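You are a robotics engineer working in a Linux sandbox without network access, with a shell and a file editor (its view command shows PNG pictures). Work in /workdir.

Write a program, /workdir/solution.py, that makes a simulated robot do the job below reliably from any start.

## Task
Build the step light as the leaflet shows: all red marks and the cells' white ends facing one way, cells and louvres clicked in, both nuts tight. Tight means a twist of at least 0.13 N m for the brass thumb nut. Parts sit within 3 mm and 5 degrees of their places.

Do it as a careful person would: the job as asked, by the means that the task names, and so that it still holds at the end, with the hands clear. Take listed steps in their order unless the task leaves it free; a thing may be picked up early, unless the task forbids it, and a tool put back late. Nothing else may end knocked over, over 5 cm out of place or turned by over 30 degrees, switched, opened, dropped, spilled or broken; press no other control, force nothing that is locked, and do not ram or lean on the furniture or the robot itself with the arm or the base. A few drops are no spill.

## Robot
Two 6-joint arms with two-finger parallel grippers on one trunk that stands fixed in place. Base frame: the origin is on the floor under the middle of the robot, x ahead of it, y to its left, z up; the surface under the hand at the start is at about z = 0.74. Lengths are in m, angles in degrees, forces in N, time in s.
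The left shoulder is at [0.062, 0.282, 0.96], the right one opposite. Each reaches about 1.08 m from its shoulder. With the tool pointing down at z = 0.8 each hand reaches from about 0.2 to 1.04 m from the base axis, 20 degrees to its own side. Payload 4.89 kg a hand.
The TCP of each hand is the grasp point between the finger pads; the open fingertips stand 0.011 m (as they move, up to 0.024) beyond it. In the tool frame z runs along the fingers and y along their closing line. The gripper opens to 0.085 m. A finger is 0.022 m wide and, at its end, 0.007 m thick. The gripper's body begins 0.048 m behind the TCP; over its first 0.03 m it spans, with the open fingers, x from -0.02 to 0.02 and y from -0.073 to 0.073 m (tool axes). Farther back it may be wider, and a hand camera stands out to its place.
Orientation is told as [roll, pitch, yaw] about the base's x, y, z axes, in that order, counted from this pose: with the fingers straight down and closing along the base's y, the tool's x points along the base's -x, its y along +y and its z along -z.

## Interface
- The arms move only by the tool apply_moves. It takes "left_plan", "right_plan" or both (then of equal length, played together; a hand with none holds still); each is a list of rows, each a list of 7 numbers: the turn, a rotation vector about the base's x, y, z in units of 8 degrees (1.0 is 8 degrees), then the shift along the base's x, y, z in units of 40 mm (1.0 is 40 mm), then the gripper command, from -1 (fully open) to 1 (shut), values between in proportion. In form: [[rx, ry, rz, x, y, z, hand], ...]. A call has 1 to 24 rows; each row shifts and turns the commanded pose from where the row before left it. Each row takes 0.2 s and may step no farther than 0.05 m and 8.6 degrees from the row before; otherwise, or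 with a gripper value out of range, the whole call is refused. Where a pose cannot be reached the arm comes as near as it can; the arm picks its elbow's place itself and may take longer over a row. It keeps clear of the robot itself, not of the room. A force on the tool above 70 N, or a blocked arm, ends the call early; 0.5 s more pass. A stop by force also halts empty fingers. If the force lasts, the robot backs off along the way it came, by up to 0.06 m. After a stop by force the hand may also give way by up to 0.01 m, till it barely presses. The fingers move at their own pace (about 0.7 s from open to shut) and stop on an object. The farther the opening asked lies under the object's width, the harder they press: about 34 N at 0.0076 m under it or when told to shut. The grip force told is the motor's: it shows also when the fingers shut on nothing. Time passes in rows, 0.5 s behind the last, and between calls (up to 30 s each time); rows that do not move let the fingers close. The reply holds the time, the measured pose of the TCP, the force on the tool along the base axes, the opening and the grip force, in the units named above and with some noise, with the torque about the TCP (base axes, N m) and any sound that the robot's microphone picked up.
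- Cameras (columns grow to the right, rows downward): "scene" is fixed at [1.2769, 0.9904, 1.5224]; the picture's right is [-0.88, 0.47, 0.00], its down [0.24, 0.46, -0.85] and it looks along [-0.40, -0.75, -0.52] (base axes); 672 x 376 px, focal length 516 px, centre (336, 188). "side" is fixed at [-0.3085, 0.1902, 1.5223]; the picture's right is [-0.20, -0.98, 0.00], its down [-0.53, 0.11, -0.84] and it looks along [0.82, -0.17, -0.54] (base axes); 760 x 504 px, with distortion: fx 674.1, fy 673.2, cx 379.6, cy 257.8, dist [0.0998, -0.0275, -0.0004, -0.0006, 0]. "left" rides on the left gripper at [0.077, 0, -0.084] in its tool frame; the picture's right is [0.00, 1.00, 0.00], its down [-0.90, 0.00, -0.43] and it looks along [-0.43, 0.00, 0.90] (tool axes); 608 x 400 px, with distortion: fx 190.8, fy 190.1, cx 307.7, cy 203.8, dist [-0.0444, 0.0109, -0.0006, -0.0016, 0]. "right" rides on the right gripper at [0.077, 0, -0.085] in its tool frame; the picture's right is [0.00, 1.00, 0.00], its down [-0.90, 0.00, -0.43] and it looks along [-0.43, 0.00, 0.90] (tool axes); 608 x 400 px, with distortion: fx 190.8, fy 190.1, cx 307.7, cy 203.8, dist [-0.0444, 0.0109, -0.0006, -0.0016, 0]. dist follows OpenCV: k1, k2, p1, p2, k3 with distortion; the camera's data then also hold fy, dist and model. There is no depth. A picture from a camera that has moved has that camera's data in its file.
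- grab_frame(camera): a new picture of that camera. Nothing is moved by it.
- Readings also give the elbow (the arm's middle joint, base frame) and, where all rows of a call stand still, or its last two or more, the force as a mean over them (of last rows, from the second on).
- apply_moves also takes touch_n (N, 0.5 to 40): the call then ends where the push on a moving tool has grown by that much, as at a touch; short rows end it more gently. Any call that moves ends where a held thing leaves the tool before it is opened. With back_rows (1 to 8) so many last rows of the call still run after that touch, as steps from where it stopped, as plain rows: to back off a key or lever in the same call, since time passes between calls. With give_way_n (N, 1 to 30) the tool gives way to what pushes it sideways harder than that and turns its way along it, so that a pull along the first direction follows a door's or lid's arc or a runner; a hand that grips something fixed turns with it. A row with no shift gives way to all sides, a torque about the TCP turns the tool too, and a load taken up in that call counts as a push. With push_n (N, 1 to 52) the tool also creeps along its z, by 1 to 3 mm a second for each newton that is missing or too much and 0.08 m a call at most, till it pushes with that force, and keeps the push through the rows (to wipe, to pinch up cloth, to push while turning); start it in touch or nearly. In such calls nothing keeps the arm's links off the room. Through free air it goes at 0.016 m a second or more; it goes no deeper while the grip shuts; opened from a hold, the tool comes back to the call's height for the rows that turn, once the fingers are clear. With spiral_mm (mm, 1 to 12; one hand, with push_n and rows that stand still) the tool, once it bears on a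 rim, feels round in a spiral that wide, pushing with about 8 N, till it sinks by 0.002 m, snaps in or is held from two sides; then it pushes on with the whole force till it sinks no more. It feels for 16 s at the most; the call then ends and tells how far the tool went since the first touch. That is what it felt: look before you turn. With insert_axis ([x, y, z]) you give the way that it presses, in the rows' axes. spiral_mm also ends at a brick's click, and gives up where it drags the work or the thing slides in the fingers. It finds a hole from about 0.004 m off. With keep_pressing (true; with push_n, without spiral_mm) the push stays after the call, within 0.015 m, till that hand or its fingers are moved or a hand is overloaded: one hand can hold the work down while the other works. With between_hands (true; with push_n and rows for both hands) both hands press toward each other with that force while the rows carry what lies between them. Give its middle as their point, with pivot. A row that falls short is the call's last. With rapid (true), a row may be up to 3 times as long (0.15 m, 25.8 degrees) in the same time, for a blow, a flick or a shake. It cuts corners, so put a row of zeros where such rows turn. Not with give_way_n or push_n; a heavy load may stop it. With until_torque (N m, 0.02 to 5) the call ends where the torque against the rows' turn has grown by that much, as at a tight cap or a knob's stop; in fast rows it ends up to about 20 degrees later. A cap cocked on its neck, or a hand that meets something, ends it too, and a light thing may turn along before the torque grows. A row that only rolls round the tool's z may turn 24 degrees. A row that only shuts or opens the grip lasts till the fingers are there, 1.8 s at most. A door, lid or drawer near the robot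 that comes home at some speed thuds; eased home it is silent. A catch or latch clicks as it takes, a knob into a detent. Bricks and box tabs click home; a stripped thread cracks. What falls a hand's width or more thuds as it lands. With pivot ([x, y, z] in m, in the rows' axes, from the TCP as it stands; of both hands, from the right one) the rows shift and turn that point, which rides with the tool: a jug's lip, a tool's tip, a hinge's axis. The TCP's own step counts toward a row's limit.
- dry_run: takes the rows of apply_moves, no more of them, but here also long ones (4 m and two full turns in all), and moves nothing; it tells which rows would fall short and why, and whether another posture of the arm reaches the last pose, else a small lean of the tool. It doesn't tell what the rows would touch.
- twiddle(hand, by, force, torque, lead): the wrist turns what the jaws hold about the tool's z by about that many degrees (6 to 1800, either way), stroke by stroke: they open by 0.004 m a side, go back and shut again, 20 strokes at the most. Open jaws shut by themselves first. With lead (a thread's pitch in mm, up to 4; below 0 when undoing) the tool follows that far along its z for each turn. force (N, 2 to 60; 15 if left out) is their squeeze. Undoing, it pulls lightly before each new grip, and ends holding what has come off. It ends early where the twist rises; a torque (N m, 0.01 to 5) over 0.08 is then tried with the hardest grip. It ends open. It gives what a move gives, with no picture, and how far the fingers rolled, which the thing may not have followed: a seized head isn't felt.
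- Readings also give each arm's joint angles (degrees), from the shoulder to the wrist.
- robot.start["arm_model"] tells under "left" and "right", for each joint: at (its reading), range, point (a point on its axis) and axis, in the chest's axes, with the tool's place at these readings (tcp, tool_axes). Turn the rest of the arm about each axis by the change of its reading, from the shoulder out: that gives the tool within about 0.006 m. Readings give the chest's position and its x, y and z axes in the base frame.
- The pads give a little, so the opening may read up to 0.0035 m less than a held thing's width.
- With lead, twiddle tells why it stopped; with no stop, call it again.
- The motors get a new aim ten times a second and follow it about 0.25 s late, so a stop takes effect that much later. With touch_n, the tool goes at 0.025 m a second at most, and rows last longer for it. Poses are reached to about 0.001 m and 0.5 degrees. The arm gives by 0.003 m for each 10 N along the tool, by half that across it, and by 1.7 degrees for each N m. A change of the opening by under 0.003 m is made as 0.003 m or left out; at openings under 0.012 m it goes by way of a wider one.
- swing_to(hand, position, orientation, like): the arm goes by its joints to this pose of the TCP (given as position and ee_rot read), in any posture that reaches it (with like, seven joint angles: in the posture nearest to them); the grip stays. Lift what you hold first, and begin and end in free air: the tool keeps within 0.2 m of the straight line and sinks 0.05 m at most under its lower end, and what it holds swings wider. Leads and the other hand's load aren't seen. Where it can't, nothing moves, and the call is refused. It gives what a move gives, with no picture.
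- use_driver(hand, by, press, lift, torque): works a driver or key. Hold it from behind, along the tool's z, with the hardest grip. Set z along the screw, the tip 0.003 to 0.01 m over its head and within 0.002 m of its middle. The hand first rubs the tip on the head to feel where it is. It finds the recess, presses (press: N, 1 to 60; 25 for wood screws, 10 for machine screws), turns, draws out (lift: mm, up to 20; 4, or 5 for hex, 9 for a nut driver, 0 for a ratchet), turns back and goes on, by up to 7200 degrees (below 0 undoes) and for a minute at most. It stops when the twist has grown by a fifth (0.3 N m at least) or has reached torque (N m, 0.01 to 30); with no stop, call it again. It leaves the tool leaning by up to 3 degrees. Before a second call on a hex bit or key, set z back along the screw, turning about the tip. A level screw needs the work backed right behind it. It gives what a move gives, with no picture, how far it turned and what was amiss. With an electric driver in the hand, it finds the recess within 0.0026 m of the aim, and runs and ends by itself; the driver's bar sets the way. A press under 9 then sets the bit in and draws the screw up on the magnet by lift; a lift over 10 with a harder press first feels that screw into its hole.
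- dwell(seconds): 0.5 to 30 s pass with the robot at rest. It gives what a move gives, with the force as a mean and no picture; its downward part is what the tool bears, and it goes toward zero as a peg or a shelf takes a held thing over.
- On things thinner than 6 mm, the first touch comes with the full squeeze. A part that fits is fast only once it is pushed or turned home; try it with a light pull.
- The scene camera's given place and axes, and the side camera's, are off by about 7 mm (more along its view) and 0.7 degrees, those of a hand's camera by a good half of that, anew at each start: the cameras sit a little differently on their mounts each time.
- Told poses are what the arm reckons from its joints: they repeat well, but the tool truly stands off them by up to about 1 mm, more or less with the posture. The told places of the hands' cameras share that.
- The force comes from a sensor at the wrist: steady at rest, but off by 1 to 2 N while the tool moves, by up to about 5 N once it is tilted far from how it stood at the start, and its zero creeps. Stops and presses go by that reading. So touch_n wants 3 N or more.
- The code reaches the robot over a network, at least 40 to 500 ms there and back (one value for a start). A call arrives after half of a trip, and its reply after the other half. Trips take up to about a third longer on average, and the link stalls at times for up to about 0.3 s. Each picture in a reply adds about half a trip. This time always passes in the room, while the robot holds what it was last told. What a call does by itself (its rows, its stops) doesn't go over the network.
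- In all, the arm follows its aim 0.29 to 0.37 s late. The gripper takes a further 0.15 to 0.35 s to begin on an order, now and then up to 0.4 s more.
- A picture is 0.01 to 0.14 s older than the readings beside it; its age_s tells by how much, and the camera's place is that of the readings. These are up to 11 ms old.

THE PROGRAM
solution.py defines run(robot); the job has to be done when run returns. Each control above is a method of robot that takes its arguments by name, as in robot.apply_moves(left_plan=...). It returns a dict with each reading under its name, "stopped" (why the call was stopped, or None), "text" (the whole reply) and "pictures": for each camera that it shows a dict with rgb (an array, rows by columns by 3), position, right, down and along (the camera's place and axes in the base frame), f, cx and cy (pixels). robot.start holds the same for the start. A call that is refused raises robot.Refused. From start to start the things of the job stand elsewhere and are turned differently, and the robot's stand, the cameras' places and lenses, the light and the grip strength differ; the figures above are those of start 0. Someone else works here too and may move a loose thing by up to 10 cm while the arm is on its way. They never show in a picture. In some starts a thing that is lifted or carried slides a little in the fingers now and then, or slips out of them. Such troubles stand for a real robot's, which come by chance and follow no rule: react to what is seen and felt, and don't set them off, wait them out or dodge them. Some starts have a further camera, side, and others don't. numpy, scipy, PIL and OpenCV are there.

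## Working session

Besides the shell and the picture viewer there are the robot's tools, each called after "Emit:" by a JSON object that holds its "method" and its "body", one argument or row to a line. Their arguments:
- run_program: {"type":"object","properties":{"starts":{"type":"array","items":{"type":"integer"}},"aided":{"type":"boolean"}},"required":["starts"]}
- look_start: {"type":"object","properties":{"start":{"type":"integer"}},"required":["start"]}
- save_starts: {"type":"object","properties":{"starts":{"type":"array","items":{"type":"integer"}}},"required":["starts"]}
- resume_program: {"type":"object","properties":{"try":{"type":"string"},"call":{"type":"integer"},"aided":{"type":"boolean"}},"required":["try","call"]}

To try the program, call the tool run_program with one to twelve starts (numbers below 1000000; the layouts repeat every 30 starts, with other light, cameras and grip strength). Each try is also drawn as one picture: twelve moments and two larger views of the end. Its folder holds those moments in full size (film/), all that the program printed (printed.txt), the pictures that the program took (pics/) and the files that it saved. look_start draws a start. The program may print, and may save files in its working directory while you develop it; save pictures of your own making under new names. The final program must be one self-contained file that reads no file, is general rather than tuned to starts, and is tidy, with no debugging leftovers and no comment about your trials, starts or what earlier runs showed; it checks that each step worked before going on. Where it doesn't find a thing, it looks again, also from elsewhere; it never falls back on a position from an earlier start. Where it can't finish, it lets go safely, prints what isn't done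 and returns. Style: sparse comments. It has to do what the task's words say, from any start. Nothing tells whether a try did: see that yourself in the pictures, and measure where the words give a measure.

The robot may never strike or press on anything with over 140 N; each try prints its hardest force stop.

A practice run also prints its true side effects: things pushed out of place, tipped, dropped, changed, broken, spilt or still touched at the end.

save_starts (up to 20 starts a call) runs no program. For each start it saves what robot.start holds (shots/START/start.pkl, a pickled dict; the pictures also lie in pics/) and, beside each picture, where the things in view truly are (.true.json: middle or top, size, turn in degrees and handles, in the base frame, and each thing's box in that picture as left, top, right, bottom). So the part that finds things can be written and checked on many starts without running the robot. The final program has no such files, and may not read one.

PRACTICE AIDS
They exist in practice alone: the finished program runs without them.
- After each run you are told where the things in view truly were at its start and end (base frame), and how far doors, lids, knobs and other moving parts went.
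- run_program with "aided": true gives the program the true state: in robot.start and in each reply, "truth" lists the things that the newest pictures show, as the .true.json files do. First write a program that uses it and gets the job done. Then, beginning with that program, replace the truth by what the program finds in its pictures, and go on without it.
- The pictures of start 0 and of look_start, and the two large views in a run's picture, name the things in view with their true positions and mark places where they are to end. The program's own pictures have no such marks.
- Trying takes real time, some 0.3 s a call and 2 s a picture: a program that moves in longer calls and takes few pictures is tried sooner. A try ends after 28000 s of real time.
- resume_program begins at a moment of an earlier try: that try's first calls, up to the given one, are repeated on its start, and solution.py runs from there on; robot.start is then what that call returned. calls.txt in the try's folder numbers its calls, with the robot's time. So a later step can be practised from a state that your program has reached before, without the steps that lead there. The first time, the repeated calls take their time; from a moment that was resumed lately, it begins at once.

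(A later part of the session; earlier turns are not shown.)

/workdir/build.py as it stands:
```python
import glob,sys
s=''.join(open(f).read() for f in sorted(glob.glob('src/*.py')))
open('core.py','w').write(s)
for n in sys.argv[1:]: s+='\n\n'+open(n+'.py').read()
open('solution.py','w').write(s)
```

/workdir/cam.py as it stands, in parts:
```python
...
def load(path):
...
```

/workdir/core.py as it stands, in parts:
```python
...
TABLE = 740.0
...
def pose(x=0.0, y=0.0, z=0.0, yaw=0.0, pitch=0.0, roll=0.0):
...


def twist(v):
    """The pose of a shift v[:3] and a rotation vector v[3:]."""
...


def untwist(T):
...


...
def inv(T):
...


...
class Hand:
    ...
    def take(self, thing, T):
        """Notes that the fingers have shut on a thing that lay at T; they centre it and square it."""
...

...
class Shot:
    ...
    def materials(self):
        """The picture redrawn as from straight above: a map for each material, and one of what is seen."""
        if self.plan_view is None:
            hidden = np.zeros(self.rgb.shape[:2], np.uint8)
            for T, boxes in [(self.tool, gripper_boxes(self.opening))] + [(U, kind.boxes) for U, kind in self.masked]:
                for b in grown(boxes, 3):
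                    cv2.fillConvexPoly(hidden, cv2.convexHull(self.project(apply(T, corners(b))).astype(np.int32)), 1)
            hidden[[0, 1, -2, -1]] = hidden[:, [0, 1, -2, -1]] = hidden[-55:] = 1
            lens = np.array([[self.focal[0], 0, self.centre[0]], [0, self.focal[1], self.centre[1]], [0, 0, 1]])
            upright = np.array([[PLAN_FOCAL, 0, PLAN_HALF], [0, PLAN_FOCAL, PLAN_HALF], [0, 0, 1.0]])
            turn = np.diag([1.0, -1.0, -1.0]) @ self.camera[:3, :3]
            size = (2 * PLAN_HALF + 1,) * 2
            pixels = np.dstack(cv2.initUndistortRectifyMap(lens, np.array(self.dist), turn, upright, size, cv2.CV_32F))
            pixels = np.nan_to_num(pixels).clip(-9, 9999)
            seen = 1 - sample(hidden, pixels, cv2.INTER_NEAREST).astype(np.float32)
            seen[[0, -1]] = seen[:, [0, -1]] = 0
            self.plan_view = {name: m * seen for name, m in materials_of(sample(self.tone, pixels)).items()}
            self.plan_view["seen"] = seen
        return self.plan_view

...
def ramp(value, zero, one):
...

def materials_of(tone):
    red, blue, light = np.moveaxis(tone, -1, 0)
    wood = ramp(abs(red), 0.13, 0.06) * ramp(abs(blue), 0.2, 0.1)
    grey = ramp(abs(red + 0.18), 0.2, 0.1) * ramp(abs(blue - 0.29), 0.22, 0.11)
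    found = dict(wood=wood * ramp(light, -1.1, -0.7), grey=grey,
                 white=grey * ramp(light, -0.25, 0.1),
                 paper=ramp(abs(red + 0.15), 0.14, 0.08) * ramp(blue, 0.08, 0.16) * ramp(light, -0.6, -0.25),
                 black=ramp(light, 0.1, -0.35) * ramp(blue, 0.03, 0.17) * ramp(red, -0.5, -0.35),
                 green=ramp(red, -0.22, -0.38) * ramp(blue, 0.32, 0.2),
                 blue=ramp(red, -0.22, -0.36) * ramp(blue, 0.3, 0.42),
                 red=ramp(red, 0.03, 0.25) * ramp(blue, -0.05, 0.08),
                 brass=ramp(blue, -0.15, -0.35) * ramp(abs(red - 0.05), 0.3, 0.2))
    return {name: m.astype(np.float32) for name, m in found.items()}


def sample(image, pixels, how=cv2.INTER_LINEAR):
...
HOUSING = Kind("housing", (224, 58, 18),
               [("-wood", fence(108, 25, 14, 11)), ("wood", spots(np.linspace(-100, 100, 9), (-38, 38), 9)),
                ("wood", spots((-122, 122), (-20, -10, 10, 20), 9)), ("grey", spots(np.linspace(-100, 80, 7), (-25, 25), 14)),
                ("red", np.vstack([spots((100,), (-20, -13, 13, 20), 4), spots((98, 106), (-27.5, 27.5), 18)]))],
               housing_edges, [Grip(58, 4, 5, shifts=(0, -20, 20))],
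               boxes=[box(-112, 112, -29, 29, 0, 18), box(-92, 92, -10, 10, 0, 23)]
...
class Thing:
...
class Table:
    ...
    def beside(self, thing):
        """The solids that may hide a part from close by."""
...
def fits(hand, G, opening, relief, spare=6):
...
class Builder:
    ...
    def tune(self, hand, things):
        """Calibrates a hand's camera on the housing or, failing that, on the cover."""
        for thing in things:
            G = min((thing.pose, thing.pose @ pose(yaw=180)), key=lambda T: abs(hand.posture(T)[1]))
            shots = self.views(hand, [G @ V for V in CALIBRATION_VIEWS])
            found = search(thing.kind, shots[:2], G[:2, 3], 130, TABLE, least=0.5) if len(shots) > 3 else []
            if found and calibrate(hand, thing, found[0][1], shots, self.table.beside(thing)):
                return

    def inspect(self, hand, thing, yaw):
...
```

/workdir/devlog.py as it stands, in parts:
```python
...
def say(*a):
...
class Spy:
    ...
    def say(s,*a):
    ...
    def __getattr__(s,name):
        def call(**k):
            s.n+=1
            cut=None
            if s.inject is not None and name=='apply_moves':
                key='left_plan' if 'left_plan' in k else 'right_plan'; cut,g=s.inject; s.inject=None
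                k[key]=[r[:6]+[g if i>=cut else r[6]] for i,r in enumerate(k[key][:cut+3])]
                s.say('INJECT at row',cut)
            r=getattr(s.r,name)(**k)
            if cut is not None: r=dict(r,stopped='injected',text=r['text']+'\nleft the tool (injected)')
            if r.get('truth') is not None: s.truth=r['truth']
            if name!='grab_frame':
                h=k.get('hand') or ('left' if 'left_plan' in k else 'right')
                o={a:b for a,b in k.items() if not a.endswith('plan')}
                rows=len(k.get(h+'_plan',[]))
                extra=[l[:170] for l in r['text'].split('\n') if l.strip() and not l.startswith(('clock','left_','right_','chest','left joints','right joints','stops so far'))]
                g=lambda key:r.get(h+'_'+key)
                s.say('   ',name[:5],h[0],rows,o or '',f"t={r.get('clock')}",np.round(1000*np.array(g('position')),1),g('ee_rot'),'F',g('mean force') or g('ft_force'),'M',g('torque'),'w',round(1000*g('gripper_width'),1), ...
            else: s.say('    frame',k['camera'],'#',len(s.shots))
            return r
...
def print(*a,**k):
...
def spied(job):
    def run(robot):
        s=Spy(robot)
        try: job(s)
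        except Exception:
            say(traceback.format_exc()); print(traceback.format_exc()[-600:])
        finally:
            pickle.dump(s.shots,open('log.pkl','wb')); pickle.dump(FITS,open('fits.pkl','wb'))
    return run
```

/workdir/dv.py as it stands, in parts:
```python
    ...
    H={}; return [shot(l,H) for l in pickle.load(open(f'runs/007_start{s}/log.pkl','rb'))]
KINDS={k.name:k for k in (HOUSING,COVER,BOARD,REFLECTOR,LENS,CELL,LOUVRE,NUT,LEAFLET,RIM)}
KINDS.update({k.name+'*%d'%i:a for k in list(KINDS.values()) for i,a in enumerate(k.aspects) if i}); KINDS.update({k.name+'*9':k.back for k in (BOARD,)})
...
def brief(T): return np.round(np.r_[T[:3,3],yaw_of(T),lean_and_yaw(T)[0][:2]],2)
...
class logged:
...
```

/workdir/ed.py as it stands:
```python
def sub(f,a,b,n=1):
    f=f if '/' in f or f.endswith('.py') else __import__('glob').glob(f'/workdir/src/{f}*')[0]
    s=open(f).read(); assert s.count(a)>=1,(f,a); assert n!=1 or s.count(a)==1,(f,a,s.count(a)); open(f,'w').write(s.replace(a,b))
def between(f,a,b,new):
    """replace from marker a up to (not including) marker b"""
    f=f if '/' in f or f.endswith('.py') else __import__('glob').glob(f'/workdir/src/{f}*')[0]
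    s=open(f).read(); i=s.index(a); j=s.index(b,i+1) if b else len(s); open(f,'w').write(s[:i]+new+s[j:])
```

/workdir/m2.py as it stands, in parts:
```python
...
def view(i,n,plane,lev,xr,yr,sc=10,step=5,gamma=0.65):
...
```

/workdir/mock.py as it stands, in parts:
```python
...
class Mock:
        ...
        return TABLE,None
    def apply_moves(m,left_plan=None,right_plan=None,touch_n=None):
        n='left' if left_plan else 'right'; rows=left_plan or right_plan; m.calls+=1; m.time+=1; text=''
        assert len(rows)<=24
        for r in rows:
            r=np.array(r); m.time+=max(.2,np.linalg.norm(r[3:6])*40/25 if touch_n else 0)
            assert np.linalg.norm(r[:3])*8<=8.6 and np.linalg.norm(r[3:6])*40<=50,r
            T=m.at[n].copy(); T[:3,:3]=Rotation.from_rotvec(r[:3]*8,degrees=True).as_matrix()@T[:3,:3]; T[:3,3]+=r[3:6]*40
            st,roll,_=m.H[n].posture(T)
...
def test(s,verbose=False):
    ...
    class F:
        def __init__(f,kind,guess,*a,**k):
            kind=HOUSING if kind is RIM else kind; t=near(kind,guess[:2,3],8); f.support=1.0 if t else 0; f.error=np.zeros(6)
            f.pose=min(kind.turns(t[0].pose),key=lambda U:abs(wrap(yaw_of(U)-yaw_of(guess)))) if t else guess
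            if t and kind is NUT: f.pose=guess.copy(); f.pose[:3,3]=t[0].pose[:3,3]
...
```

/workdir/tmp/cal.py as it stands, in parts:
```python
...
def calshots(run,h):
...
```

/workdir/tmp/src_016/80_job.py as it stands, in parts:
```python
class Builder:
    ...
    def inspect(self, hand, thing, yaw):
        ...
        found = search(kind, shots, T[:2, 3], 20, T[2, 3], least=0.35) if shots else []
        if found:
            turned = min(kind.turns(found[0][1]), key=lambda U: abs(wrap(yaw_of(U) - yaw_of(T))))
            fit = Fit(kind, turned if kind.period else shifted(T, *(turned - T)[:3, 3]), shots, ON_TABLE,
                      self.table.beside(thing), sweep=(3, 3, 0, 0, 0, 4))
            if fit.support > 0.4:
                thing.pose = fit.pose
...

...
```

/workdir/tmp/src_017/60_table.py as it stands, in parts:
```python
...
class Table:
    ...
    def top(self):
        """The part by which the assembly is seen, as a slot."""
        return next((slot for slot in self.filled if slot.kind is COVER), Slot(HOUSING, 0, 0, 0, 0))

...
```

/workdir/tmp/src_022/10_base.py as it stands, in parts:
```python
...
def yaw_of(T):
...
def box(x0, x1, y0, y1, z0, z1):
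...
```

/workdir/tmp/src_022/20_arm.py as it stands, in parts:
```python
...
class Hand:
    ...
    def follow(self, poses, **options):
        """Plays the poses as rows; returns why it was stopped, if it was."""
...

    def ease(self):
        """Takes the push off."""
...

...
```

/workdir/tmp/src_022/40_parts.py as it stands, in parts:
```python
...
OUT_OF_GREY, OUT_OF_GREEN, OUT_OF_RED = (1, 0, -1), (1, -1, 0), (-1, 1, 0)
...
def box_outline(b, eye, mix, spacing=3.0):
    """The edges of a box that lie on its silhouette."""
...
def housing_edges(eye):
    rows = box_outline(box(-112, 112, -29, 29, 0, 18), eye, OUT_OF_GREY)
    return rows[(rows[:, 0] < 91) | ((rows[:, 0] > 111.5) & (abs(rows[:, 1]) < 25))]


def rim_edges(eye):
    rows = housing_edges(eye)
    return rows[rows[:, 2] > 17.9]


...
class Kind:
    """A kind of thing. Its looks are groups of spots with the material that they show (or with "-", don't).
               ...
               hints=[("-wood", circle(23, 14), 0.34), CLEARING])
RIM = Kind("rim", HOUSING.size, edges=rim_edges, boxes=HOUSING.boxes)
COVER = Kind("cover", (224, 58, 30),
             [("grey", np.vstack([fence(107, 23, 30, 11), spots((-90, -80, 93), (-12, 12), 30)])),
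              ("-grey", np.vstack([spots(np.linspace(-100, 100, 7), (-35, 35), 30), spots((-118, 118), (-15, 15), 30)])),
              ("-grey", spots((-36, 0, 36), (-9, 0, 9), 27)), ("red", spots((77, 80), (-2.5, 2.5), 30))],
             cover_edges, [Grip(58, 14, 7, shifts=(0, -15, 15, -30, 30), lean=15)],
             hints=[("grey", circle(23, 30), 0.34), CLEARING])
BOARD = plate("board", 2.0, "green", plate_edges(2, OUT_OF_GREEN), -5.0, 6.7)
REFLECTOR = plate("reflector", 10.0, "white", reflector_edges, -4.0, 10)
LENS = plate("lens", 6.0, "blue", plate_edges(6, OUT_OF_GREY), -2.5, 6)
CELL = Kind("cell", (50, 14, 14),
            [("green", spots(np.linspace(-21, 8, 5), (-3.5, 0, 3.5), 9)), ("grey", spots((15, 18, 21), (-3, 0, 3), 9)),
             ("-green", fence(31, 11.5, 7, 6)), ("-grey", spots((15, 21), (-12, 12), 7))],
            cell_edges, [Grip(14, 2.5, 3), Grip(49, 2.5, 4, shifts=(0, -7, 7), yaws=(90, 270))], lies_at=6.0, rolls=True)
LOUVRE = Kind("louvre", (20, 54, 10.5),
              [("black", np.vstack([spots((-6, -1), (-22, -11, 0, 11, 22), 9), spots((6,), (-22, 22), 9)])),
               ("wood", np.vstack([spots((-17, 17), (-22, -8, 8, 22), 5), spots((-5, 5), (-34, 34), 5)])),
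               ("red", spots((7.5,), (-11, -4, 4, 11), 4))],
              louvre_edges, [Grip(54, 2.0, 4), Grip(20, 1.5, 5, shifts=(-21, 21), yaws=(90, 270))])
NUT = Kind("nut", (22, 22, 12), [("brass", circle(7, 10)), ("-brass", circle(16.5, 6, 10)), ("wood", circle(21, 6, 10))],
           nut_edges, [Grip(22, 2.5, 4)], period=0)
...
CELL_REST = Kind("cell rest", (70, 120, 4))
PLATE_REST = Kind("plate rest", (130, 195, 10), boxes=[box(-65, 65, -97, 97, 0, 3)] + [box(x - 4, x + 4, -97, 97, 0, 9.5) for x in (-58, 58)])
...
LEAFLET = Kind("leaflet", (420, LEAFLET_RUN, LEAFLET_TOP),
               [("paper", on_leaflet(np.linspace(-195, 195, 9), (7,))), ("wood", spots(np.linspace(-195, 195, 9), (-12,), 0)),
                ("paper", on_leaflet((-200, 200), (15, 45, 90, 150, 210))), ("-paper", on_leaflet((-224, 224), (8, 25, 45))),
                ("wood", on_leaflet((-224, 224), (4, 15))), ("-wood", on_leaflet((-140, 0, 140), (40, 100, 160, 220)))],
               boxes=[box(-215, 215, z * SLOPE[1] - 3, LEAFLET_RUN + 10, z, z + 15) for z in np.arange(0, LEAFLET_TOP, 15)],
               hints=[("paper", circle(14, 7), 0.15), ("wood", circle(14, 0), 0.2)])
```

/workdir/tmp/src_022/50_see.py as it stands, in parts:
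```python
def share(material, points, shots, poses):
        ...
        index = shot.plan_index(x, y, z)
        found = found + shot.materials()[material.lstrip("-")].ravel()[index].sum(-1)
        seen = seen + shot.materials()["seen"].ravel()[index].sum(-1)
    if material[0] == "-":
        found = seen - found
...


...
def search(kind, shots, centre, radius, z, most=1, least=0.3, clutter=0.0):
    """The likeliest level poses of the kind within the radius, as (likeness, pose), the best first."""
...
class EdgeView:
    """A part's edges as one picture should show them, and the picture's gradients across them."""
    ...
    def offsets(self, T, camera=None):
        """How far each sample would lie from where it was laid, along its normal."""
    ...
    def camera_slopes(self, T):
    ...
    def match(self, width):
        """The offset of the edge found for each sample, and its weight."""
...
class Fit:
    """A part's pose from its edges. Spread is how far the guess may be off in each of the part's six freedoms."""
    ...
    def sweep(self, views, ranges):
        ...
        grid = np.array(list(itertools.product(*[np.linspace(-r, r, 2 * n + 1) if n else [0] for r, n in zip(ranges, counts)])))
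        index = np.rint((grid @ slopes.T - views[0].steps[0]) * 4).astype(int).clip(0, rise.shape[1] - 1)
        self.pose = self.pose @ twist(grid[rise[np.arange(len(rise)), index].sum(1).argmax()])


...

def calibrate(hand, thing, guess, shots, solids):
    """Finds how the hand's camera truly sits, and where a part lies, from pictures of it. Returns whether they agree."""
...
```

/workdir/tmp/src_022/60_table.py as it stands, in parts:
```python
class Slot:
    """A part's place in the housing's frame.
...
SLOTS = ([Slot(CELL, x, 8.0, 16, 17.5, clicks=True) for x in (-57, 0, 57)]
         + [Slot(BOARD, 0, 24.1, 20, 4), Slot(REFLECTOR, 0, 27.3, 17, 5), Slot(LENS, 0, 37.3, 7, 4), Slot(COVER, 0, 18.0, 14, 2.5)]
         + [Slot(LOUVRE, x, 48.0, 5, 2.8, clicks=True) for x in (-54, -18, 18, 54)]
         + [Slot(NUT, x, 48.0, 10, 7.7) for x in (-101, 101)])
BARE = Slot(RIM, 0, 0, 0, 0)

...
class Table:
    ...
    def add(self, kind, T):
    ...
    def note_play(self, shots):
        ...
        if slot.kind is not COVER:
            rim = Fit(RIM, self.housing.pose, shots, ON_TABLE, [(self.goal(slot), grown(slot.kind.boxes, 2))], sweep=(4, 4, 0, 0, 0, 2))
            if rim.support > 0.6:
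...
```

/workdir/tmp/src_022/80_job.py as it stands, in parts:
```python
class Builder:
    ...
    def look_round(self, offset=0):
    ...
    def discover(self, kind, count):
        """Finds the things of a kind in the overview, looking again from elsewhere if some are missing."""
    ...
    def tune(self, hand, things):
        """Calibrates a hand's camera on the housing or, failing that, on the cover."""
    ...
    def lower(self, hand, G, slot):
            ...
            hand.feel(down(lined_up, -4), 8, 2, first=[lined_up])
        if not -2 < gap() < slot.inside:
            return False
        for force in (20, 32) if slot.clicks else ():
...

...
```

```bash
cd /workdir && grep -l spiral *.py tmp/*.py; cat > tmp/e2.py <<'E'
from ed import *
sub('30','''            self.plan_view = {name: m * seen for name, m in materials_of(sample(self.tone, pixels)).items()}
            self.plan_view["seen"] = seen
''','''            maps = dict(materials_of(sample(self.tone, pixels)), seen=1.0)
            self.plan_view = {name: (255 * m * seen).astype(np.uint8) for name, m in maps.items()}
''')
sub('30','''    found = dict(wood=wood * ramp(light, -1.1, -0.7), grey=grey,
                 white=grey * ramp(light, -0.25, 0.1),
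                 paper=ramp(abs(red + 0.15), 0.14, 0.08) * ramp(blue, 0.08, 0.16) * ramp(light, -0.6, -0.25),
                 black=ramp(light, 0.1, -0.35) * ramp(blue, 0.03, 0.17) * ramp(red, -0.5, -0.35),
                 green=ramp(red, -0.22, -0.38) * ramp(blue, 0.32, 0.2),
                 blue=ramp(red, -0.22, -0.36) * ramp(blue, 0.3, 0.42),
                 red=ramp(red, 0.03, 0.25) * ramp(blue, -0.05, 0.08),
                 brass=ramp(blue, -0.15, -0.35) * ramp(abs(red - 0.05), 0.3, 0.2))
    return {name: m.astype(np.float32) for name, m in found.items()}
''','''    return dict(wood=wood * ramp(light, -1.1, -0.7), grey=grey,
                white=grey * ramp(light, -0.25, 0.1),
                paper=ramp(abs(red + 0.15), 0.14, 0.08) * ramp(blue, 0.08, 0.16) * ramp(light, -0.6, -0.25),
                black=ramp(light, 0.1, -0.35) * ramp(blue, 0.03, 0.17) * ramp(red, -0.5, -0.35),
                green=ramp(red, -0.22, -0.38) * ramp(blue, 0.32, 0.2),
                blue=ramp(red, -0.22, -0.36) * ramp(blue, 0.3, 0.42),
                red=ramp(red, 0.03, 0.25) * ramp(blue, -0.05, 0.08),
                brass=ramp(blue, -0.15, -0.35) * ramp(abs(red - 0.05), 0.3, 0.2))
''')
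sub('50','''.ravel()[index].sum(-1)
        seen = seen + shot.materials()["seen"].ravel()[index].sum(-1)
''','''.ravel()[index].sum(-1, np.float32) / 255
        seen = seen + shot.materials()["seen"].ravel()[index].sum(-1, np.float32) / 255
''')
sub('50','''        index = np.rint((grid @ slopes.T - views[0].steps[0]) * 4).astype(int).clip(0, rise.shape[1] - 1)
        self.pose = self.pose @ twist(grid[rise[np.arange(len(rise)), index].sum(1).argmax()])
''','''        index = lambda slope: np.rint((grid @ slope - views[0].steps[0]) * 4).astype(int)
        total = sum(profile.take(index(slope), mode="clip") for profile, slope in zip(rise, slopes))
        self.pose = self.pose @ twist(grid[total.argmax()])
''')
between('50','def calibrate(hand, thing, guess, shots, solids):','NOTHING_AT_END','') if False else None
s=open('src/50_see.py').read()
s=s[:s.index('def calibrate(')]+'''def adjust(hand, kind, guess, shots, solids):
    """Shifts the hand's camera and a part together until the pictures agree; returns the part's pose."""
    T, fringe = guess, 0.0
    stiffness = np.diag(1 / np.array([30, 30, 0.01, 0.01, 0.01, 30, 4, 4, 5, 0.6, 0.6, 0.6, 0.15]) ** 2)
    loose = (4.0, 4.0, 4.0, 0.6, 0.6, 4.0)
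    seen = [Fit(kind, near, [shot], loose, solids, sweep=(5, 5, 7, 0, 0, 2))
            for shot in shots for _, near in search(kind, [shot], T[:2, 3], 25, TABLE, least=0.1) or [(0, T)]]
    targets = [(view, view.offsets(fit.pose)) for fit in seen if fit.support > 0.5 for view in fit.views]
    for width in (None, None, 1.2, 1.0, 0.8, 0.8) if len(targets) > 3 else ():
        if width:
            views = [v for v in (EdgeView(kind, T, shot, solids, 3) for shot in shots) if v.count]
            offset, strength = np.hstack([v.match(width) for v in views])
        else:
            views = [view for view, _ in targets]
            offset = np.hstack([found - view.offsets(T) for view, found in targets])
            strength = np.ones(len(offset))
        slopes = np.vstack([np.c_[v.slopes(T), v.camera_slopes(T), np.ones(v.count)] for v in views])
        state = np.r_[untwist(inv(guess) @ T), untwist(hand.lens_fix), 0.0]
        change = np.r_[np.zeros(12), fringe]
        for _ in range(6):
            miss = offset - slopes @ change
            weight = strength / (1 + (miss / (0.45 * (width or 3))) ** 2) / 0.5 ** 2
            normal = slopes.T @ (slopes * weight[:, None]) + stiffness
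            change = np.linalg.solve(normal, slopes.T @ (weight * offset) - stiffness @ state)
        T, hand.lens_fix, fringe = T @ twist(change[:6]), hand.lens_fix @ twist(change[6:12]), change[12]
    return T


def calibrate(hand, thing, T, shots, solids):
    """Finds how the hand's camera truly sits, and where a part lies, if each of the pictures bears that out."""
    for _ in range(4):
        T = adjust(hand, thing.kind, T, shots, solids)
        views = [v for v in (EdgeView(thing.kind, T, shot, solids, 3) for shot in shots) if v.count > 30]
        supports = [np.mean((abs(offset) < 1.2) * np.sqrt(strength)) for offset, strength in (v.match(1.0) for v in views)]
        if len(views) > 3 and min(supports) > 0.65:
            hand.calibrated, thing.pose = True, T
            return
    hand.lens_fix = np.eye(4)
'''
open('src/50_see.py','w').write(s)
sub('80','''            if found and calibrate(hand, thing, found[0][1], shots, self.table.beside(thing)):
                return
''','''            if found:
                calibrate(hand, thing, found[0][1], shots, self.table.beside(thing))
            if hand.calibrated:
                return
''')
E
PYTHONPATH=. python3 tmp/e2.py && python3 build.py devlog xf && cat > tmp/cal2.py <<'E'
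import sys,time; sys.path.insert(0,'/workdir'); sys.path.insert(0,'/workdir/tmp')
from cal import *
import core
rng=np.random.default_rng(1)
N=[0]; adj=core.adjust
def a2(*a): N[0]+=1; return adj(*a)
core.adjust=a2
for d in sorted(sum([glob.glob('runs/'+p) for p in sys.argv[2:]],[])):
    run=d[5:]
    if not glob.glob(d+'/log.pkl'): continue
    for h in('left','right'):
        hand,shots,fs=calshots(run,h)
        kind=KINDS[fs[0]['kind']]; shots=[s for s,f in zip(shots,fs) if f['kind']==fs[0]['kind']]
        shots=list({s.index:s for s in shots}.values())
        res=[]
        for k in range(1+int(sys.argv[1])):
            hand.lens_fix=np.eye(4); hand.calibrated=False
            if k:
                hand.lens_fix=base@twist(rng.normal(size=6)*[4,4,7,.5,.5,.5])
            e=untwist(inv(base)@hand.lens_fix) if k else 0
            for s in shots: s.plan_view=None
            t=time.time(); N[0]=0
            g=search(kind,shots[:2],fs[0]['guess'][:2,3],130,TABLE,least=0.5)
            th=Thing(kind,fs[0]['guess'])
            if g: calibrate(hand,th,g[0][1],shots,fs[0]['solids'])
            if not k:
                base=hand.lens_fix.copy()
                sup=[np.mean((abs(o)<1.2)*np.sqrt(w)) for o,w in (EdgeView(kind,th.pose,s,fs[0]['solids'],3).match(1.0) for s in shots)]
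                res.append(f'{hand.calibrated} n{N[0]} {len(shots)}v {untwist(base)} {brief(th.pose)[[0,1,3]]} minsup {min(sup):.2f} {time.time()-t:.1f}s')
            else:
                dd=np.linalg.norm(untwist(inv(base)@hand.lens_fix)[:3])
                res.append(f'n{N[0]}:{dd:.1f}'+('' if hand.calibrated and dd<.6 else f' BAD{hand.calibrated,bool(g)}{e[:3].round()}'))
        print(run[4:],h[0],*res,flush=True)
E
(python3 tmp/cal2.py 3 '022_start8*' > tmp/c1.txt & python3 tmp/cal2.py 3 '022_start9*' > tmp/c2.txt; wait; cat tmp/c1.txt tmp/c2.txt | sed 's/  */ /g')
```

```text
start84 l True n1 6v [-2.14 -1.63 -2.56 -0.39 -0.43 -0.19] [533.74 121.32 38.69] minsup 0.75 0.9s n1:0.0 n1:0.0 n1:0.0
start84 r True n1 6v [-3.66 0.2 -0.65 0.05 0.25 -0. ] [533.58 121.41 38.57] minsup 0.69 0.7s n1:0.0 n1:0.0 n1:0.0
start85 l False n4 6v [0. 0. 0. 0. 0. 0.] [732.67 136.45 -35.31] minsup 0.10 2.3s n4:0.0 BAD(False, True)[-2. -7. 1.] n4:0.0 BAD(False, True)[-0. -4. -1.] n4:0.0 BAD(False, True)[2. 4. 2.]
start85 r False n4 6v [0. 0. 0. 0. 0. 0.] [728.35 143.33 -35.23] minsup 0.20 2.0s n4:0.0 BAD(False, True)[ 4. -4. 6.] n4:0.0 BAD(False, True)[ 0. 1. -7.] n4:0.0 BAD(False, True)[ 1. 3. -12.]
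start86 l True n1 6v [-1.07 2.16 -0.87 0.16 -0.02 0.1 ] [ 746.07 161.49 -155.83] minsup 0.68 0.7s n1:0.0 n1:0.0 n1:0.0
start86 r True n1 6v [ 0.8 -0.31 4.68 0.34 0.12 -0.29] [ 745.75 161.31 -155.66] minsup 0.70 0.8s n1:0.0 n1:0.0 n1:0.0
start87 l True n1 6v [ 4.55 -0.42 1.61 -0.23 0.15 -0.38] [ 707.4 197.24 -119.05] minsup 0.79 0.8s n1:0.0 n1:0.0 n1:0.0
start87 r True n1 6v [ 0.73 -2.1 -2.97 0.07 -0.28 0.3 ] [ 707.24 197.12 -118.99] minsup 0.72 0.7s n1:0.0 n1:0.0 n1:0.0
start88 l True n1 5v [ 2.68 3.24 -2.07 0.11 -0.39 -0.6 ] [788.23 214.76 -92.6 ] minsup 0.71 0.6s n1:0.0 n1:0.0 n1:0.1
start88 r True n1 6v [ 1.93 -0.64 -0.01 -0.26 0.28 -0.08] [788.21 215.1 -92.34] minsup 0.76 0.7s n1:0.0 n1:0.0 n1:0.0
start89 l False n4 6v [0. 0. 0. 0. 0. 0.] [695.8 84.32 -60.9 ] minsup 0.11 2.2s n4:0.0 BAD(False, True)[ 2. 1. -7.] n4:0.0 BAD(False, True)[ -3. 0. -11.] n4:0.0 BAD(False, True)[ 4. -11. 0.]
start89 r True n1 5v [-2.51 2.81 -9.37 0.49 0.14 0.1 ] [694.96 85.62 -60.54] minsup 0.71 0.6s n1:0.0 n1:0.0 n1:0.0
start90 l False n4 6v [0. 0. 0. 0. 0. 0.] [638.27 76. 141.53] minsup 0.06 2.0s n4:0.0 BAD(False, True)[1. 3. 2.] n4:0.0 BAD(False, True)[-2. 2. 3.] n4:0.0 BAD(False, True)[-3. -1. -3.]
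start90 r True n1 6v [ 2.05 -0.7 4.95 0.29 0.44 0.01] [642.2 76.74 141.63] minsup 0.71 0.8s n1:0.0 n1:0.0 n1:0.0
start91 l True n1 5v [ 4.78 -0.35 3.18 0.13 -0.37 -0.03] [740.68 169.27 78.6 ] minsup 0.73 0.7s n1:0.0 n1:0.0 n1:0.0
start91 r True n1 6v [ 1.32 1.97 -2.65 0.03 0.24 0.07] [740.61 169.69 79.12] minsup 0.70 0.8s n1:0.0 n1:0.0 n1:0.0
start93 l False n4 6v [0. 0. 0. 0. 0. 0.] [683.85 160.08 -42.57] minsup 0.06 2.0s n4:0.0 BAD(False, True)[-3. 3. 2.] n4:0.0 BAD(False, True)[-0. -2. 5.] n4:0.0 BAD(False, True)[ 4. 3. -4.]
start93 r False n4 6v [0. 0. 0. 0. 0. 0.] [691.59 156.76 -42.76] minsup 0.05 1.9s n4:0.0 BAD(False, True)[ 4. 1. -1.] n4:0.0 BAD(False, True)[ -1. 0. -10.] n4:0.0 BAD(False, True)[-1. 3. 9.]
start94 l False n4 6v [0. 0. 0. 0. 0. 0.] [717.81 141.2 143.49] minsup 0.13 2.1s n4:0.0 BAD(False, True)[ 7. -0. -5.] n4:0.0 BAD(False, True)[ 0. 0. -5.] n4:0.0 BAD(False, True)[ 6. -6. -17.]
start94 r False n4 6v [0. 0. 0. 0. 0. 0.] [718.98 139.4 143.41] minsup 0.42 2.2s n4:0.0 BAD(False, True)[-5. 2. -6.] n4:0.0 BAD(False, True)[-2. 1. -1.] n4:0.0 BAD(False, True)[ 0. -4. -8.]
start95 l False n4 6v [0. 0. 0. 0. 0. 0.] [ 665.03 136.5 -171.26] minsup 0.03 1.8s n4:0.0 BAD(False, True)[ 2. -2. -2.] n4:0.0 BAD(False, True)[ 3. -2. -7.] n4:0.0 BAD(False, True)[ -5. 1. -15.]
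start95 r True n1 6v [ 3.66 0.13 -0.06 -0.09 -0.09 0.05] [ 659.27 134.16 -171.6 ] minsup 0.69 0.6s n1:0.0 n1:0.1 n1:0.0
```

```bash
cd /workdir && cat > tmp/cal3.py <<'E'
import sys,time; sys.path.insert(0,'/workdir'); sys.path.insert(0,'/workdir/tmp')
from cal import *
import core,collections
R=collections.defaultdict(list)
for d in sorted(sum([glob.glob('runs/'+p) for p in sys.argv[1:]],[])):
    run=d[5:]
    if not glob.glob(d+'/log.pkl'): continue
    for h in('left','right'):
        hand,shots,fs=calshots(run,h)
        kind=KINDS[fs[0]['kind']]; shots=[s for s,f in zip(shots,fs) if f['kind']==fs[0]['kind']]
        shots=list({s.index:s for s in shots}.values())
        if len(shots)<6 or kind is not HOUSING: continue
        T=adjust(hand,kind,fs[0]['guess'],shots,fs[0]['solids']); T=adjust(hand,kind,T,shots,fs[0]['solids'])
        sup=[]
        for i,s in enumerate(shots):
            v=EdgeView(kind,T,s,fs[0]['solids'],4); o,w=v.match(1.5); sup.append(np.mean((abs(o)<1.2)*np.sqrt(w)))
            f=np.sign(shots[0].tool[:3,0]@T[:3,0])
            for p,oo,ww in zip(v.points,o,w):
                key=(i,'x%+d'%np.sign(p[0]*f) if abs(p[0])>111.5 else 'y%+d'%np.sign(p[1]*f),'top' if p[2]>17.9 else 'bot' if p[2]<.1 else 'vert')
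                R[key].append((oo,ww))
        print(run,h[0],np.array(sup),untwist(hand.lens_fix),brief(T)[[0,1,3]])
for k in sorted(R):
    a=np.array(R[k]); print(k,len(a),'med %.2f'%np.median(a[:,0]),'iqr',np.percentile(a[:,0],[15,85]),'w %.2f'%a[:,1].mean())
E
python3 tmp/cal3.py '022_start*'
```

```text
022_start84 l [0.98 0.99 0.82 0.75 0.99 0.98] [-2.15 -1.62 -2.56 -0.39 -0.42 -0.19] [533.74 121.32  38.69]
022_start84 r [0.99 0.99 0.79 0.69 0.99 1.  ] [-3.66  0.21 -0.65  0.05  0.25  0.  ] [533.58 121.41  38.57]
022_start85 l [0.96 0.9  0.9  0.53 0.94 0.99] [ 4.89 -2.56 -2.54  0.16  0.05  0.19] [731.32 144.39 -35.46]
022_start85 r [0.91 0.78 1.   0.61 0.62 1.  ] [ 2.16  3.42 -4.65  0.16  0.02 -0.24] [731.78 143.83 -35.21]
022_start86 l [0.99 0.99 0.74 0.68 1.   1.  ] [-1.08  2.15 -0.87  0.16 -0.02  0.1 ] [ 746.07  161.48 -155.82]
022_start86 r [0.94 1.   0.82 0.69 0.99 1.  ] [ 0.8  -0.31  4.69  0.34  0.12 -0.29] [ 745.75  161.31 -155.66]
022_start87 l [0.98 0.98 0.79 0.87 1.   1.  ] [ 4.55 -0.42  1.61 -0.23  0.15 -0.38] [ 707.4   197.24 -119.05]
022_start87 r [0.97 0.99 0.72 0.8  1.   1.  ] [ 0.73 -2.09 -2.97  0.07 -0.28  0.3 ] [ 707.25  197.11 -118.98]
022_start88 r [0.87 0.79 0.76 0.92 1.   0.85] [ 1.94 -0.64  0.   -0.26  0.28 -0.08] [788.21 215.09 -92.34]
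022_start89 l [0.98 0.94 0.94 0.59 0.93 0.98] [-0.06  1.08 -4.46  0.23 -0.03 -0.18] [695.13  85.69 -60.75]
022_start90 l [0.9  0.85 0.98 0.55 0.9  0.99] [ 2.97  4.7   1.16 -0.22 -0.03  0.23] [642.15  76.56 141.1 ]
022_start90 r [0.98 0.93 0.86 0.71 0.92 0.97] [ 2.04 -0.69  4.95  0.29  0.44  0.01] [642.2   76.74 141.62]
022_start91 r [0.97 0.96 0.69 0.79 1.   0.95] [ 1.27  1.97 -2.65  0.02  0.25  0.07] [740.62 169.7   79.12]
022_start93 l [1.   0.99 0.77 0.56 0.94 1.  ] [-3.86  5.39  9.54 -0.18  0.   -0.  ] [685.76 151.3  -42.59]
022_start93 r [0.99 0.91 0.92 0.64 0.92 1.  ] [-6.18 -1.89  9.07  0.17 -0.14 -0.64] [685.75 151.54 -42.49]
022_start94 l [0.93 0.85 0.97 0.56 0.92 0.96] [-0.29  2.46 -3.97 -0.02 -0.34  0.41] [716.84 140.42 143.05]
022_start94 r [0.88 0.84 0.99 0.6  0.81 0.94] [-0.92 -0.66  2.28 -0.32  0.25  0.09] [716.87 140.28 143.06]
022_start95 l [1.   0.99 0.86 0.6  0.98 1.  ] [ 0.63 -2.87 -5.43  0.05 -0.64  0.19] [ 659.61  134.17 -171.76]
022_start95 r [1.   0.99 0.92 0.7  0.98 1.  ] [ 3.7   0.13 -0.05 -0.09 -0.1   0.05] [ 659.28  134.16 -171.6 ]
(0, 'x+1', 'top') 244 med -0.07 iqr [-0.32  0.23] w 1.00
(0, 'x+1', 'vert') 6 med -0.04 iqr [-0.35  0.15] w 1.00
(0, 'x-1', 'top') 238 med -0.13 iqr [-0.83  0.29] w 0.97
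(0, 'y+1', 'bot') 67 med -0.80 iqr [-1.21 -0.26] w 0.77
(0, 'y+1', 'top') 1206 med 0.02 iqr [-0.29  0.33] w 0.99
(0, 'y-1', 'top') 1251 med 0.03 iqr [-0.39  0.62] w 0.96
(1, 'x+1', 'top') 250 med 0.03 iqr [-0.29  0.27] w 1.00
(1, 'x+1', 'vert') 6 med 0.03 iqr [-0.19  0.15] w 1.00
(1, 'x-1', 'top') 140 med 0.06 iqr [-0.37  0.44] w 0.94
(1, 'x-1', 'vert') 6 med -0.26 iqr [-0.38 -0.23] w 0.76
(1, 'y+1', 'bot') 134 med -0.45 iqr [-1.14  0.7 ] w 0.80
(1, 'y+1', 'top') 1135 med 0.03 iqr [-0.27  0.38] w 1.00
(1, 'y-1', 'top') 1250 med 0.17 iqr [-0.31  0.89] w 0.93
(2, 'x+1', 'top') 153 med -0.01 iqr [-0.29  0.21] w 1.00
(2, 'x+1', 'vert') 66 med -0.29 iqr [-0.78 -0.02] w 1.00
(2, 'x-1', 'top') 122 med -0.05 iqr [-0.29  0.33] w 0.94
(2, 'x-1', 'vert') 36 med -0.53 iqr [-1.03  0.07] w 0.81
(2, 'y+1', 'bot') 1206 med -0.52 iqr [-1.27  0.24] w 0.78
(2, 'y+1', 'top') 67 med 0.19 iqr [-0.13  0.41] w 1.00
(2, 'y-1', 'top') 1012 med -0.18 iqr [-0.59  0.2 ] w 0.98
(3, 'x+1', 'top') 210 med -0.05 iqr [-0.45  0.27] w 1.00
(3, 'x+1', 'vert') 60 med -0.49 iqr [-0.95 -0.16] w 1.00
(3, 'x-1', 'bot') 15 med -1.74 iqr [-2.07 -0.83] w 0.45
(3, 'y+1', 'top') 1130 med -0.02 iqr [-0.34  0.31] w 1.00
(3, 'y-1', 'bot') 1162 med -0.84 iqr [-2.33  0.81] w 0.48
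(3, 'y-1', 'top') 67 med -0.07 iqr [-0.35  0.18] w 1.00
(4, 'x+1', 'top') 249 med -0.11 iqr [-0.4   0.18] w 1.00
(4, 'x+1', 'vert') 6 med -0.76 iqr [-0.91 -0.59] w 0.95
(4, 'x-1', 'top') 237 med -0.03 iqr [-0.45  0.34] w 0.98
(4, 'x-1', 'vert') 6 med -1.23 iqr [-1.77 -0.83] w 0.98
(4, 'y+1', 'top') 1273 med 0.01 iqr [-0.36  0.33] w 0.99
(4, 'y-1', 'bot') 134 med -0.41 iqr [-1.98  0.57] w 0.33
(4, 'y-1', 'top') 1139 med -0.01 iqr [-0.41  0.38] w 0.87
(5, 'x+1', 'top') 247 med -0.09 iqr [-0.4   0.22] w 1.00
(5, 'x+1', 'vert') 6 med 0.13 iqr [-0.41  0.31] w 1.00
(5, 'x-1', 'top') 237 med -0.04 iqr [-0.37  0.35] w 0.99
(5, 'x-1', 'vert') 6 med 0.51 iqr [-0.38  0.89] w 0.71
(5, 'y+1', 'bot') 134 med -0.23 iqr [-0.62  0.42] w 0.71
(5, 'y+1', 'top') 1139 med 0.03 iqr [-0.27  0.36] w 1.00
(5, 'y-1', 'top') 1264 med -0.01 iqr [-0.27  0.5 ] w 0.98
```

```bash
cd /workdir && cat > tmp/cal4.py <<'E'
import sys,time; sys.path.insert(0,'/workdir'); sys.path.insert(0,'/workdir/tmp')
from cal import *
import core,collections
R=collections.defaultdict(list)
for d in sorted(sum([glob.glob('runs/'+p) for p in sys.argv[1:]],[])):
    run=d[5:]
    if not glob.glob(d+'/log.pkl'): continue
    S=logged(run); F=pickle.load(open(d+'/fits.pkl','rb'))
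    for name,e in(('all',housing_edges),('rim',rim_edges)):
        HOUSING.edges=e; P=[]
        for h in('left','right'):
            hand,shots,fs=calshots(run,h)
            kind=KINDS[fs[0]['kind']]; shots=[s for s,f in zip(shots,fs) if f['kind']==fs[0]['kind']]
            shots=list({s.index:s for s in shots}.values())
            if kind is not HOUSING: continue
            T=adjust(hand,kind,fs[0]['guess'],shots,fs[0]['solids']); P.append(brief(T)[[0,1,3]])
            R[name,'minsup'].append(min(np.mean((abs(o)<1.2)*np.sqrt(w)) for o,w in (EdgeView(kind,T,s,fs[0]['solids'],3).match(1.0) for s in shots)))
            ys=[]
            for f in F:
                if tuple(f['spread'])==(2, 0.4, 0.05, 0.05, 0.05, 0.4) and S.L[f['shots'][0]]['hand']==h and f['kind'] in('nut','louvre') and f['support']>.85:
                    s=S[f['shots'][0]]; s.hand.lens_fix=hand.lens_fix
                    G=s.tool@s.load.in_hand; I=s.load.in_hand.copy(); I[1,3]=0
                    fit=Fit(KINDS[f['kind']],s.tool@I,[s],(2,1,.05,.05,.05,1))
                    ys.append((inv(s.tool)@fit.pose)[1,3])
            if ys: R[name,'y'].append(np.median(ys))
        if len(P)==2: R[name,'LR'].append(P[0]-P[1])
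for k in sorted(R):
    a=np.array(R[k]); print(k,len(a),'mean',a.mean(0),'rms',np.sqrt((a**2).mean(0)),'min',a.min(0),'max',a.max(0))
E
python3 tmp/cal4.py '022_start*' '018_start*'
```

```text
('all', 'LR') 21 mean [-0.01 -0.19 -0.11] rms [0.38 0.45 0.25] min [-0.95 -1.28 -0.53] max [0.76 0.56 0.15]
('all', 'minsup') 42 mean 0.6682015013542587 rms 0.6730733125721647 min 0.5188485445160499 max 0.7959559109789398
('all', 'y') 29 mean 0.177395972786964 rms 0.2914856616790512 min -0.24939455161154456 max 0.6776361158948419
('rim', 'LR') 21 mean [-0.02 -0.15 -0.08] rms [0.39 0.42 0.24] min [-1.01 -1.15 -0.54] max [0.79 0.64 0.22]
('rim', 'minsup') 42 mean 0.9498193339823838 rms 0.9511617241244792 min 0.7830901405930939 max 0.9975216415210645
('rim', 'y') 29 mean 0.10825810341017082 rms 0.25015134580307014 min -0.4273085242824095 max 0.5498100132785453
```

```bash
cd /workdir && cat > tmp/e3.py <<'E'
from ed import *
sub('40','''    rows = box_outline(box(-112, 112, -29, 29, 0, 18), eye, OUT_OF_GREY)
    return rows[(rows[:, 0] < 91) | ((rows[:, 0] > 111.5) & (abs(rows[:, 1]) < 25))]


def rim_edges(eye):
    rows = housing_edges(eye)
    return rows[rows[:, 2] > 17.9]
''','''    """The rim where it is grey and stands out against the table."""
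    rows = box_outline(box(-112, 112, -29, 29, 0, 18), eye, OUT_OF_GREY)
    return rows[(rows[:, 2] > 17.9) & ((rows[:, 0] < 91) | ((rows[:, 0] > 111.5) & (abs(rows[:, 1]) < 25)))]
''')
sub('40','''RIM = Kind("rim", HOUSING.size, edges=rim_edges, boxes=HOUSING.boxes)
''','')
sub('60','Slot(RIM,','Slot(HOUSING,')
sub('60','Fit(RIM,','Fit(HOUSING,')
sub('20','''    def ease(self):''','''    def feel_round(self, force):
        """Searches for the hole on a small spiral, then pushes with the force."""
        self.aim = self.at.copy()
        self.follow([self.aim] * 2, push_n=force, spiral_mm=2.5)
        self.aim = self.at.copy()

    def ease(self):''')
sub('80','''        if not -2 < gap() < slot.inside:
''','''        if slot.kind in (LOUVRE, NUT) and slot.inside < gap() < slot.mouth + 1:
            hand.feel_round(8)
        if not -2 < gap() < slot.inside:
''')
E
PYTHONPATH=. python3 tmp/e3.py && sed -i 's/^KINDS={k.name:k for k in (HOUSING,COVER,BOARD,REFLECTOR,LENS,CELL,LOUVRE,NUT,LEAFLET,RIM)}/KINDS={k.name:k for k in (HOUSING,COVER,BOARD,REFLECTOR,LENS,CELL,LOUVRE,NUT,LEAFLET)}; KINDS["rim"]=HOUSING/' dv.py && sed -i 's/kind=HOUSING if kind is RIM else kind; //; s/def apply_moves(m,left_plan=None,right_plan=None,touch_n=None)/def apply_moves(m,left_plan=None,right_plan=None,touch_n=None,**k)/' mock.py && grep -n RIM src/*.py *.py | grep -v "^core\|^solution" ; python3 - <<'E'
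s=open('/workdir/devlog.py').read()
s=s.replace("            pickle.dump(s.shots,open(","            import resource; say('MAXRSS',resource.getrusage(0).ru_maxrss//1024,'cpu',round(_time.process_time()))\n            pickle.dump(s.shots,open(")
s=s.replace("extra=[l[:170]","extra=[l[:260]")
open('/workdir/devlog.py','w').write(s)
E
cat > xsp.py <<'E'
del SLOTS[:6]
_k=[int(_time.time())%7]
def nudges():
    while True:
        _k[0]+=1
        yield pose(*pose(yaw=137.5*_k[0])[:2,0]*(1.6 if BUILDER[0].table.filled else 0))
BUILDER=[]
_init=Builder.__init__
def init(s,r): BUILDER.append(s); _init(s,r)
Builder.__init__=init
def survey(self):
    table=self.table
    table.overview=self.look_round(); self.discover(LEAFLET,1)
    table.housing,=self.discover(HOUSING,1); cover,=self.discover(COVER,1)
    for hand in self.hands: self.tune(hand,[table.housing,cover])
    table.things.remove(cover)
    for shot in table.overview: shot.plan_view=None
    for kind,n in ((COVER,1),(CELL,3),(BOARD,1),(REFLECTOR,1),(LENS,1),(LOUVRE,4),(NUT,2)): self.discover(kind,n)
    for rest,kinds in ((CELL_REST,[CELL]),(PLATE_REST,[BOARD,REFLECTOR,LENS])):
        poses=[t.pose for t in table.things if t.kind in kinds]
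        table.add(rest,pose(*np.mean(poses,axis=0)[:2,3],TABLE,yaw_of(poses[0])))
Builder.survey=survey
run=spied(run)
E
python3 build.py devlog xsp; cat > memlog.sh <<'E'
#!/bin/bash
while true; do echo "$(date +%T) $(free -m | awk '/Mem/{print $3,$7}') $(ps -eo rss,cmd | grep -i python | grep -v grep | awk '{printf "%d ",$1/1024}')"; sleep 10; done > /workdir/tmp/mem.txt
E
chmod +x memlog.sh; (setsid nohup ./memlog.sh >/dev/null 2>&1 &)
```

```text
(no output)
```

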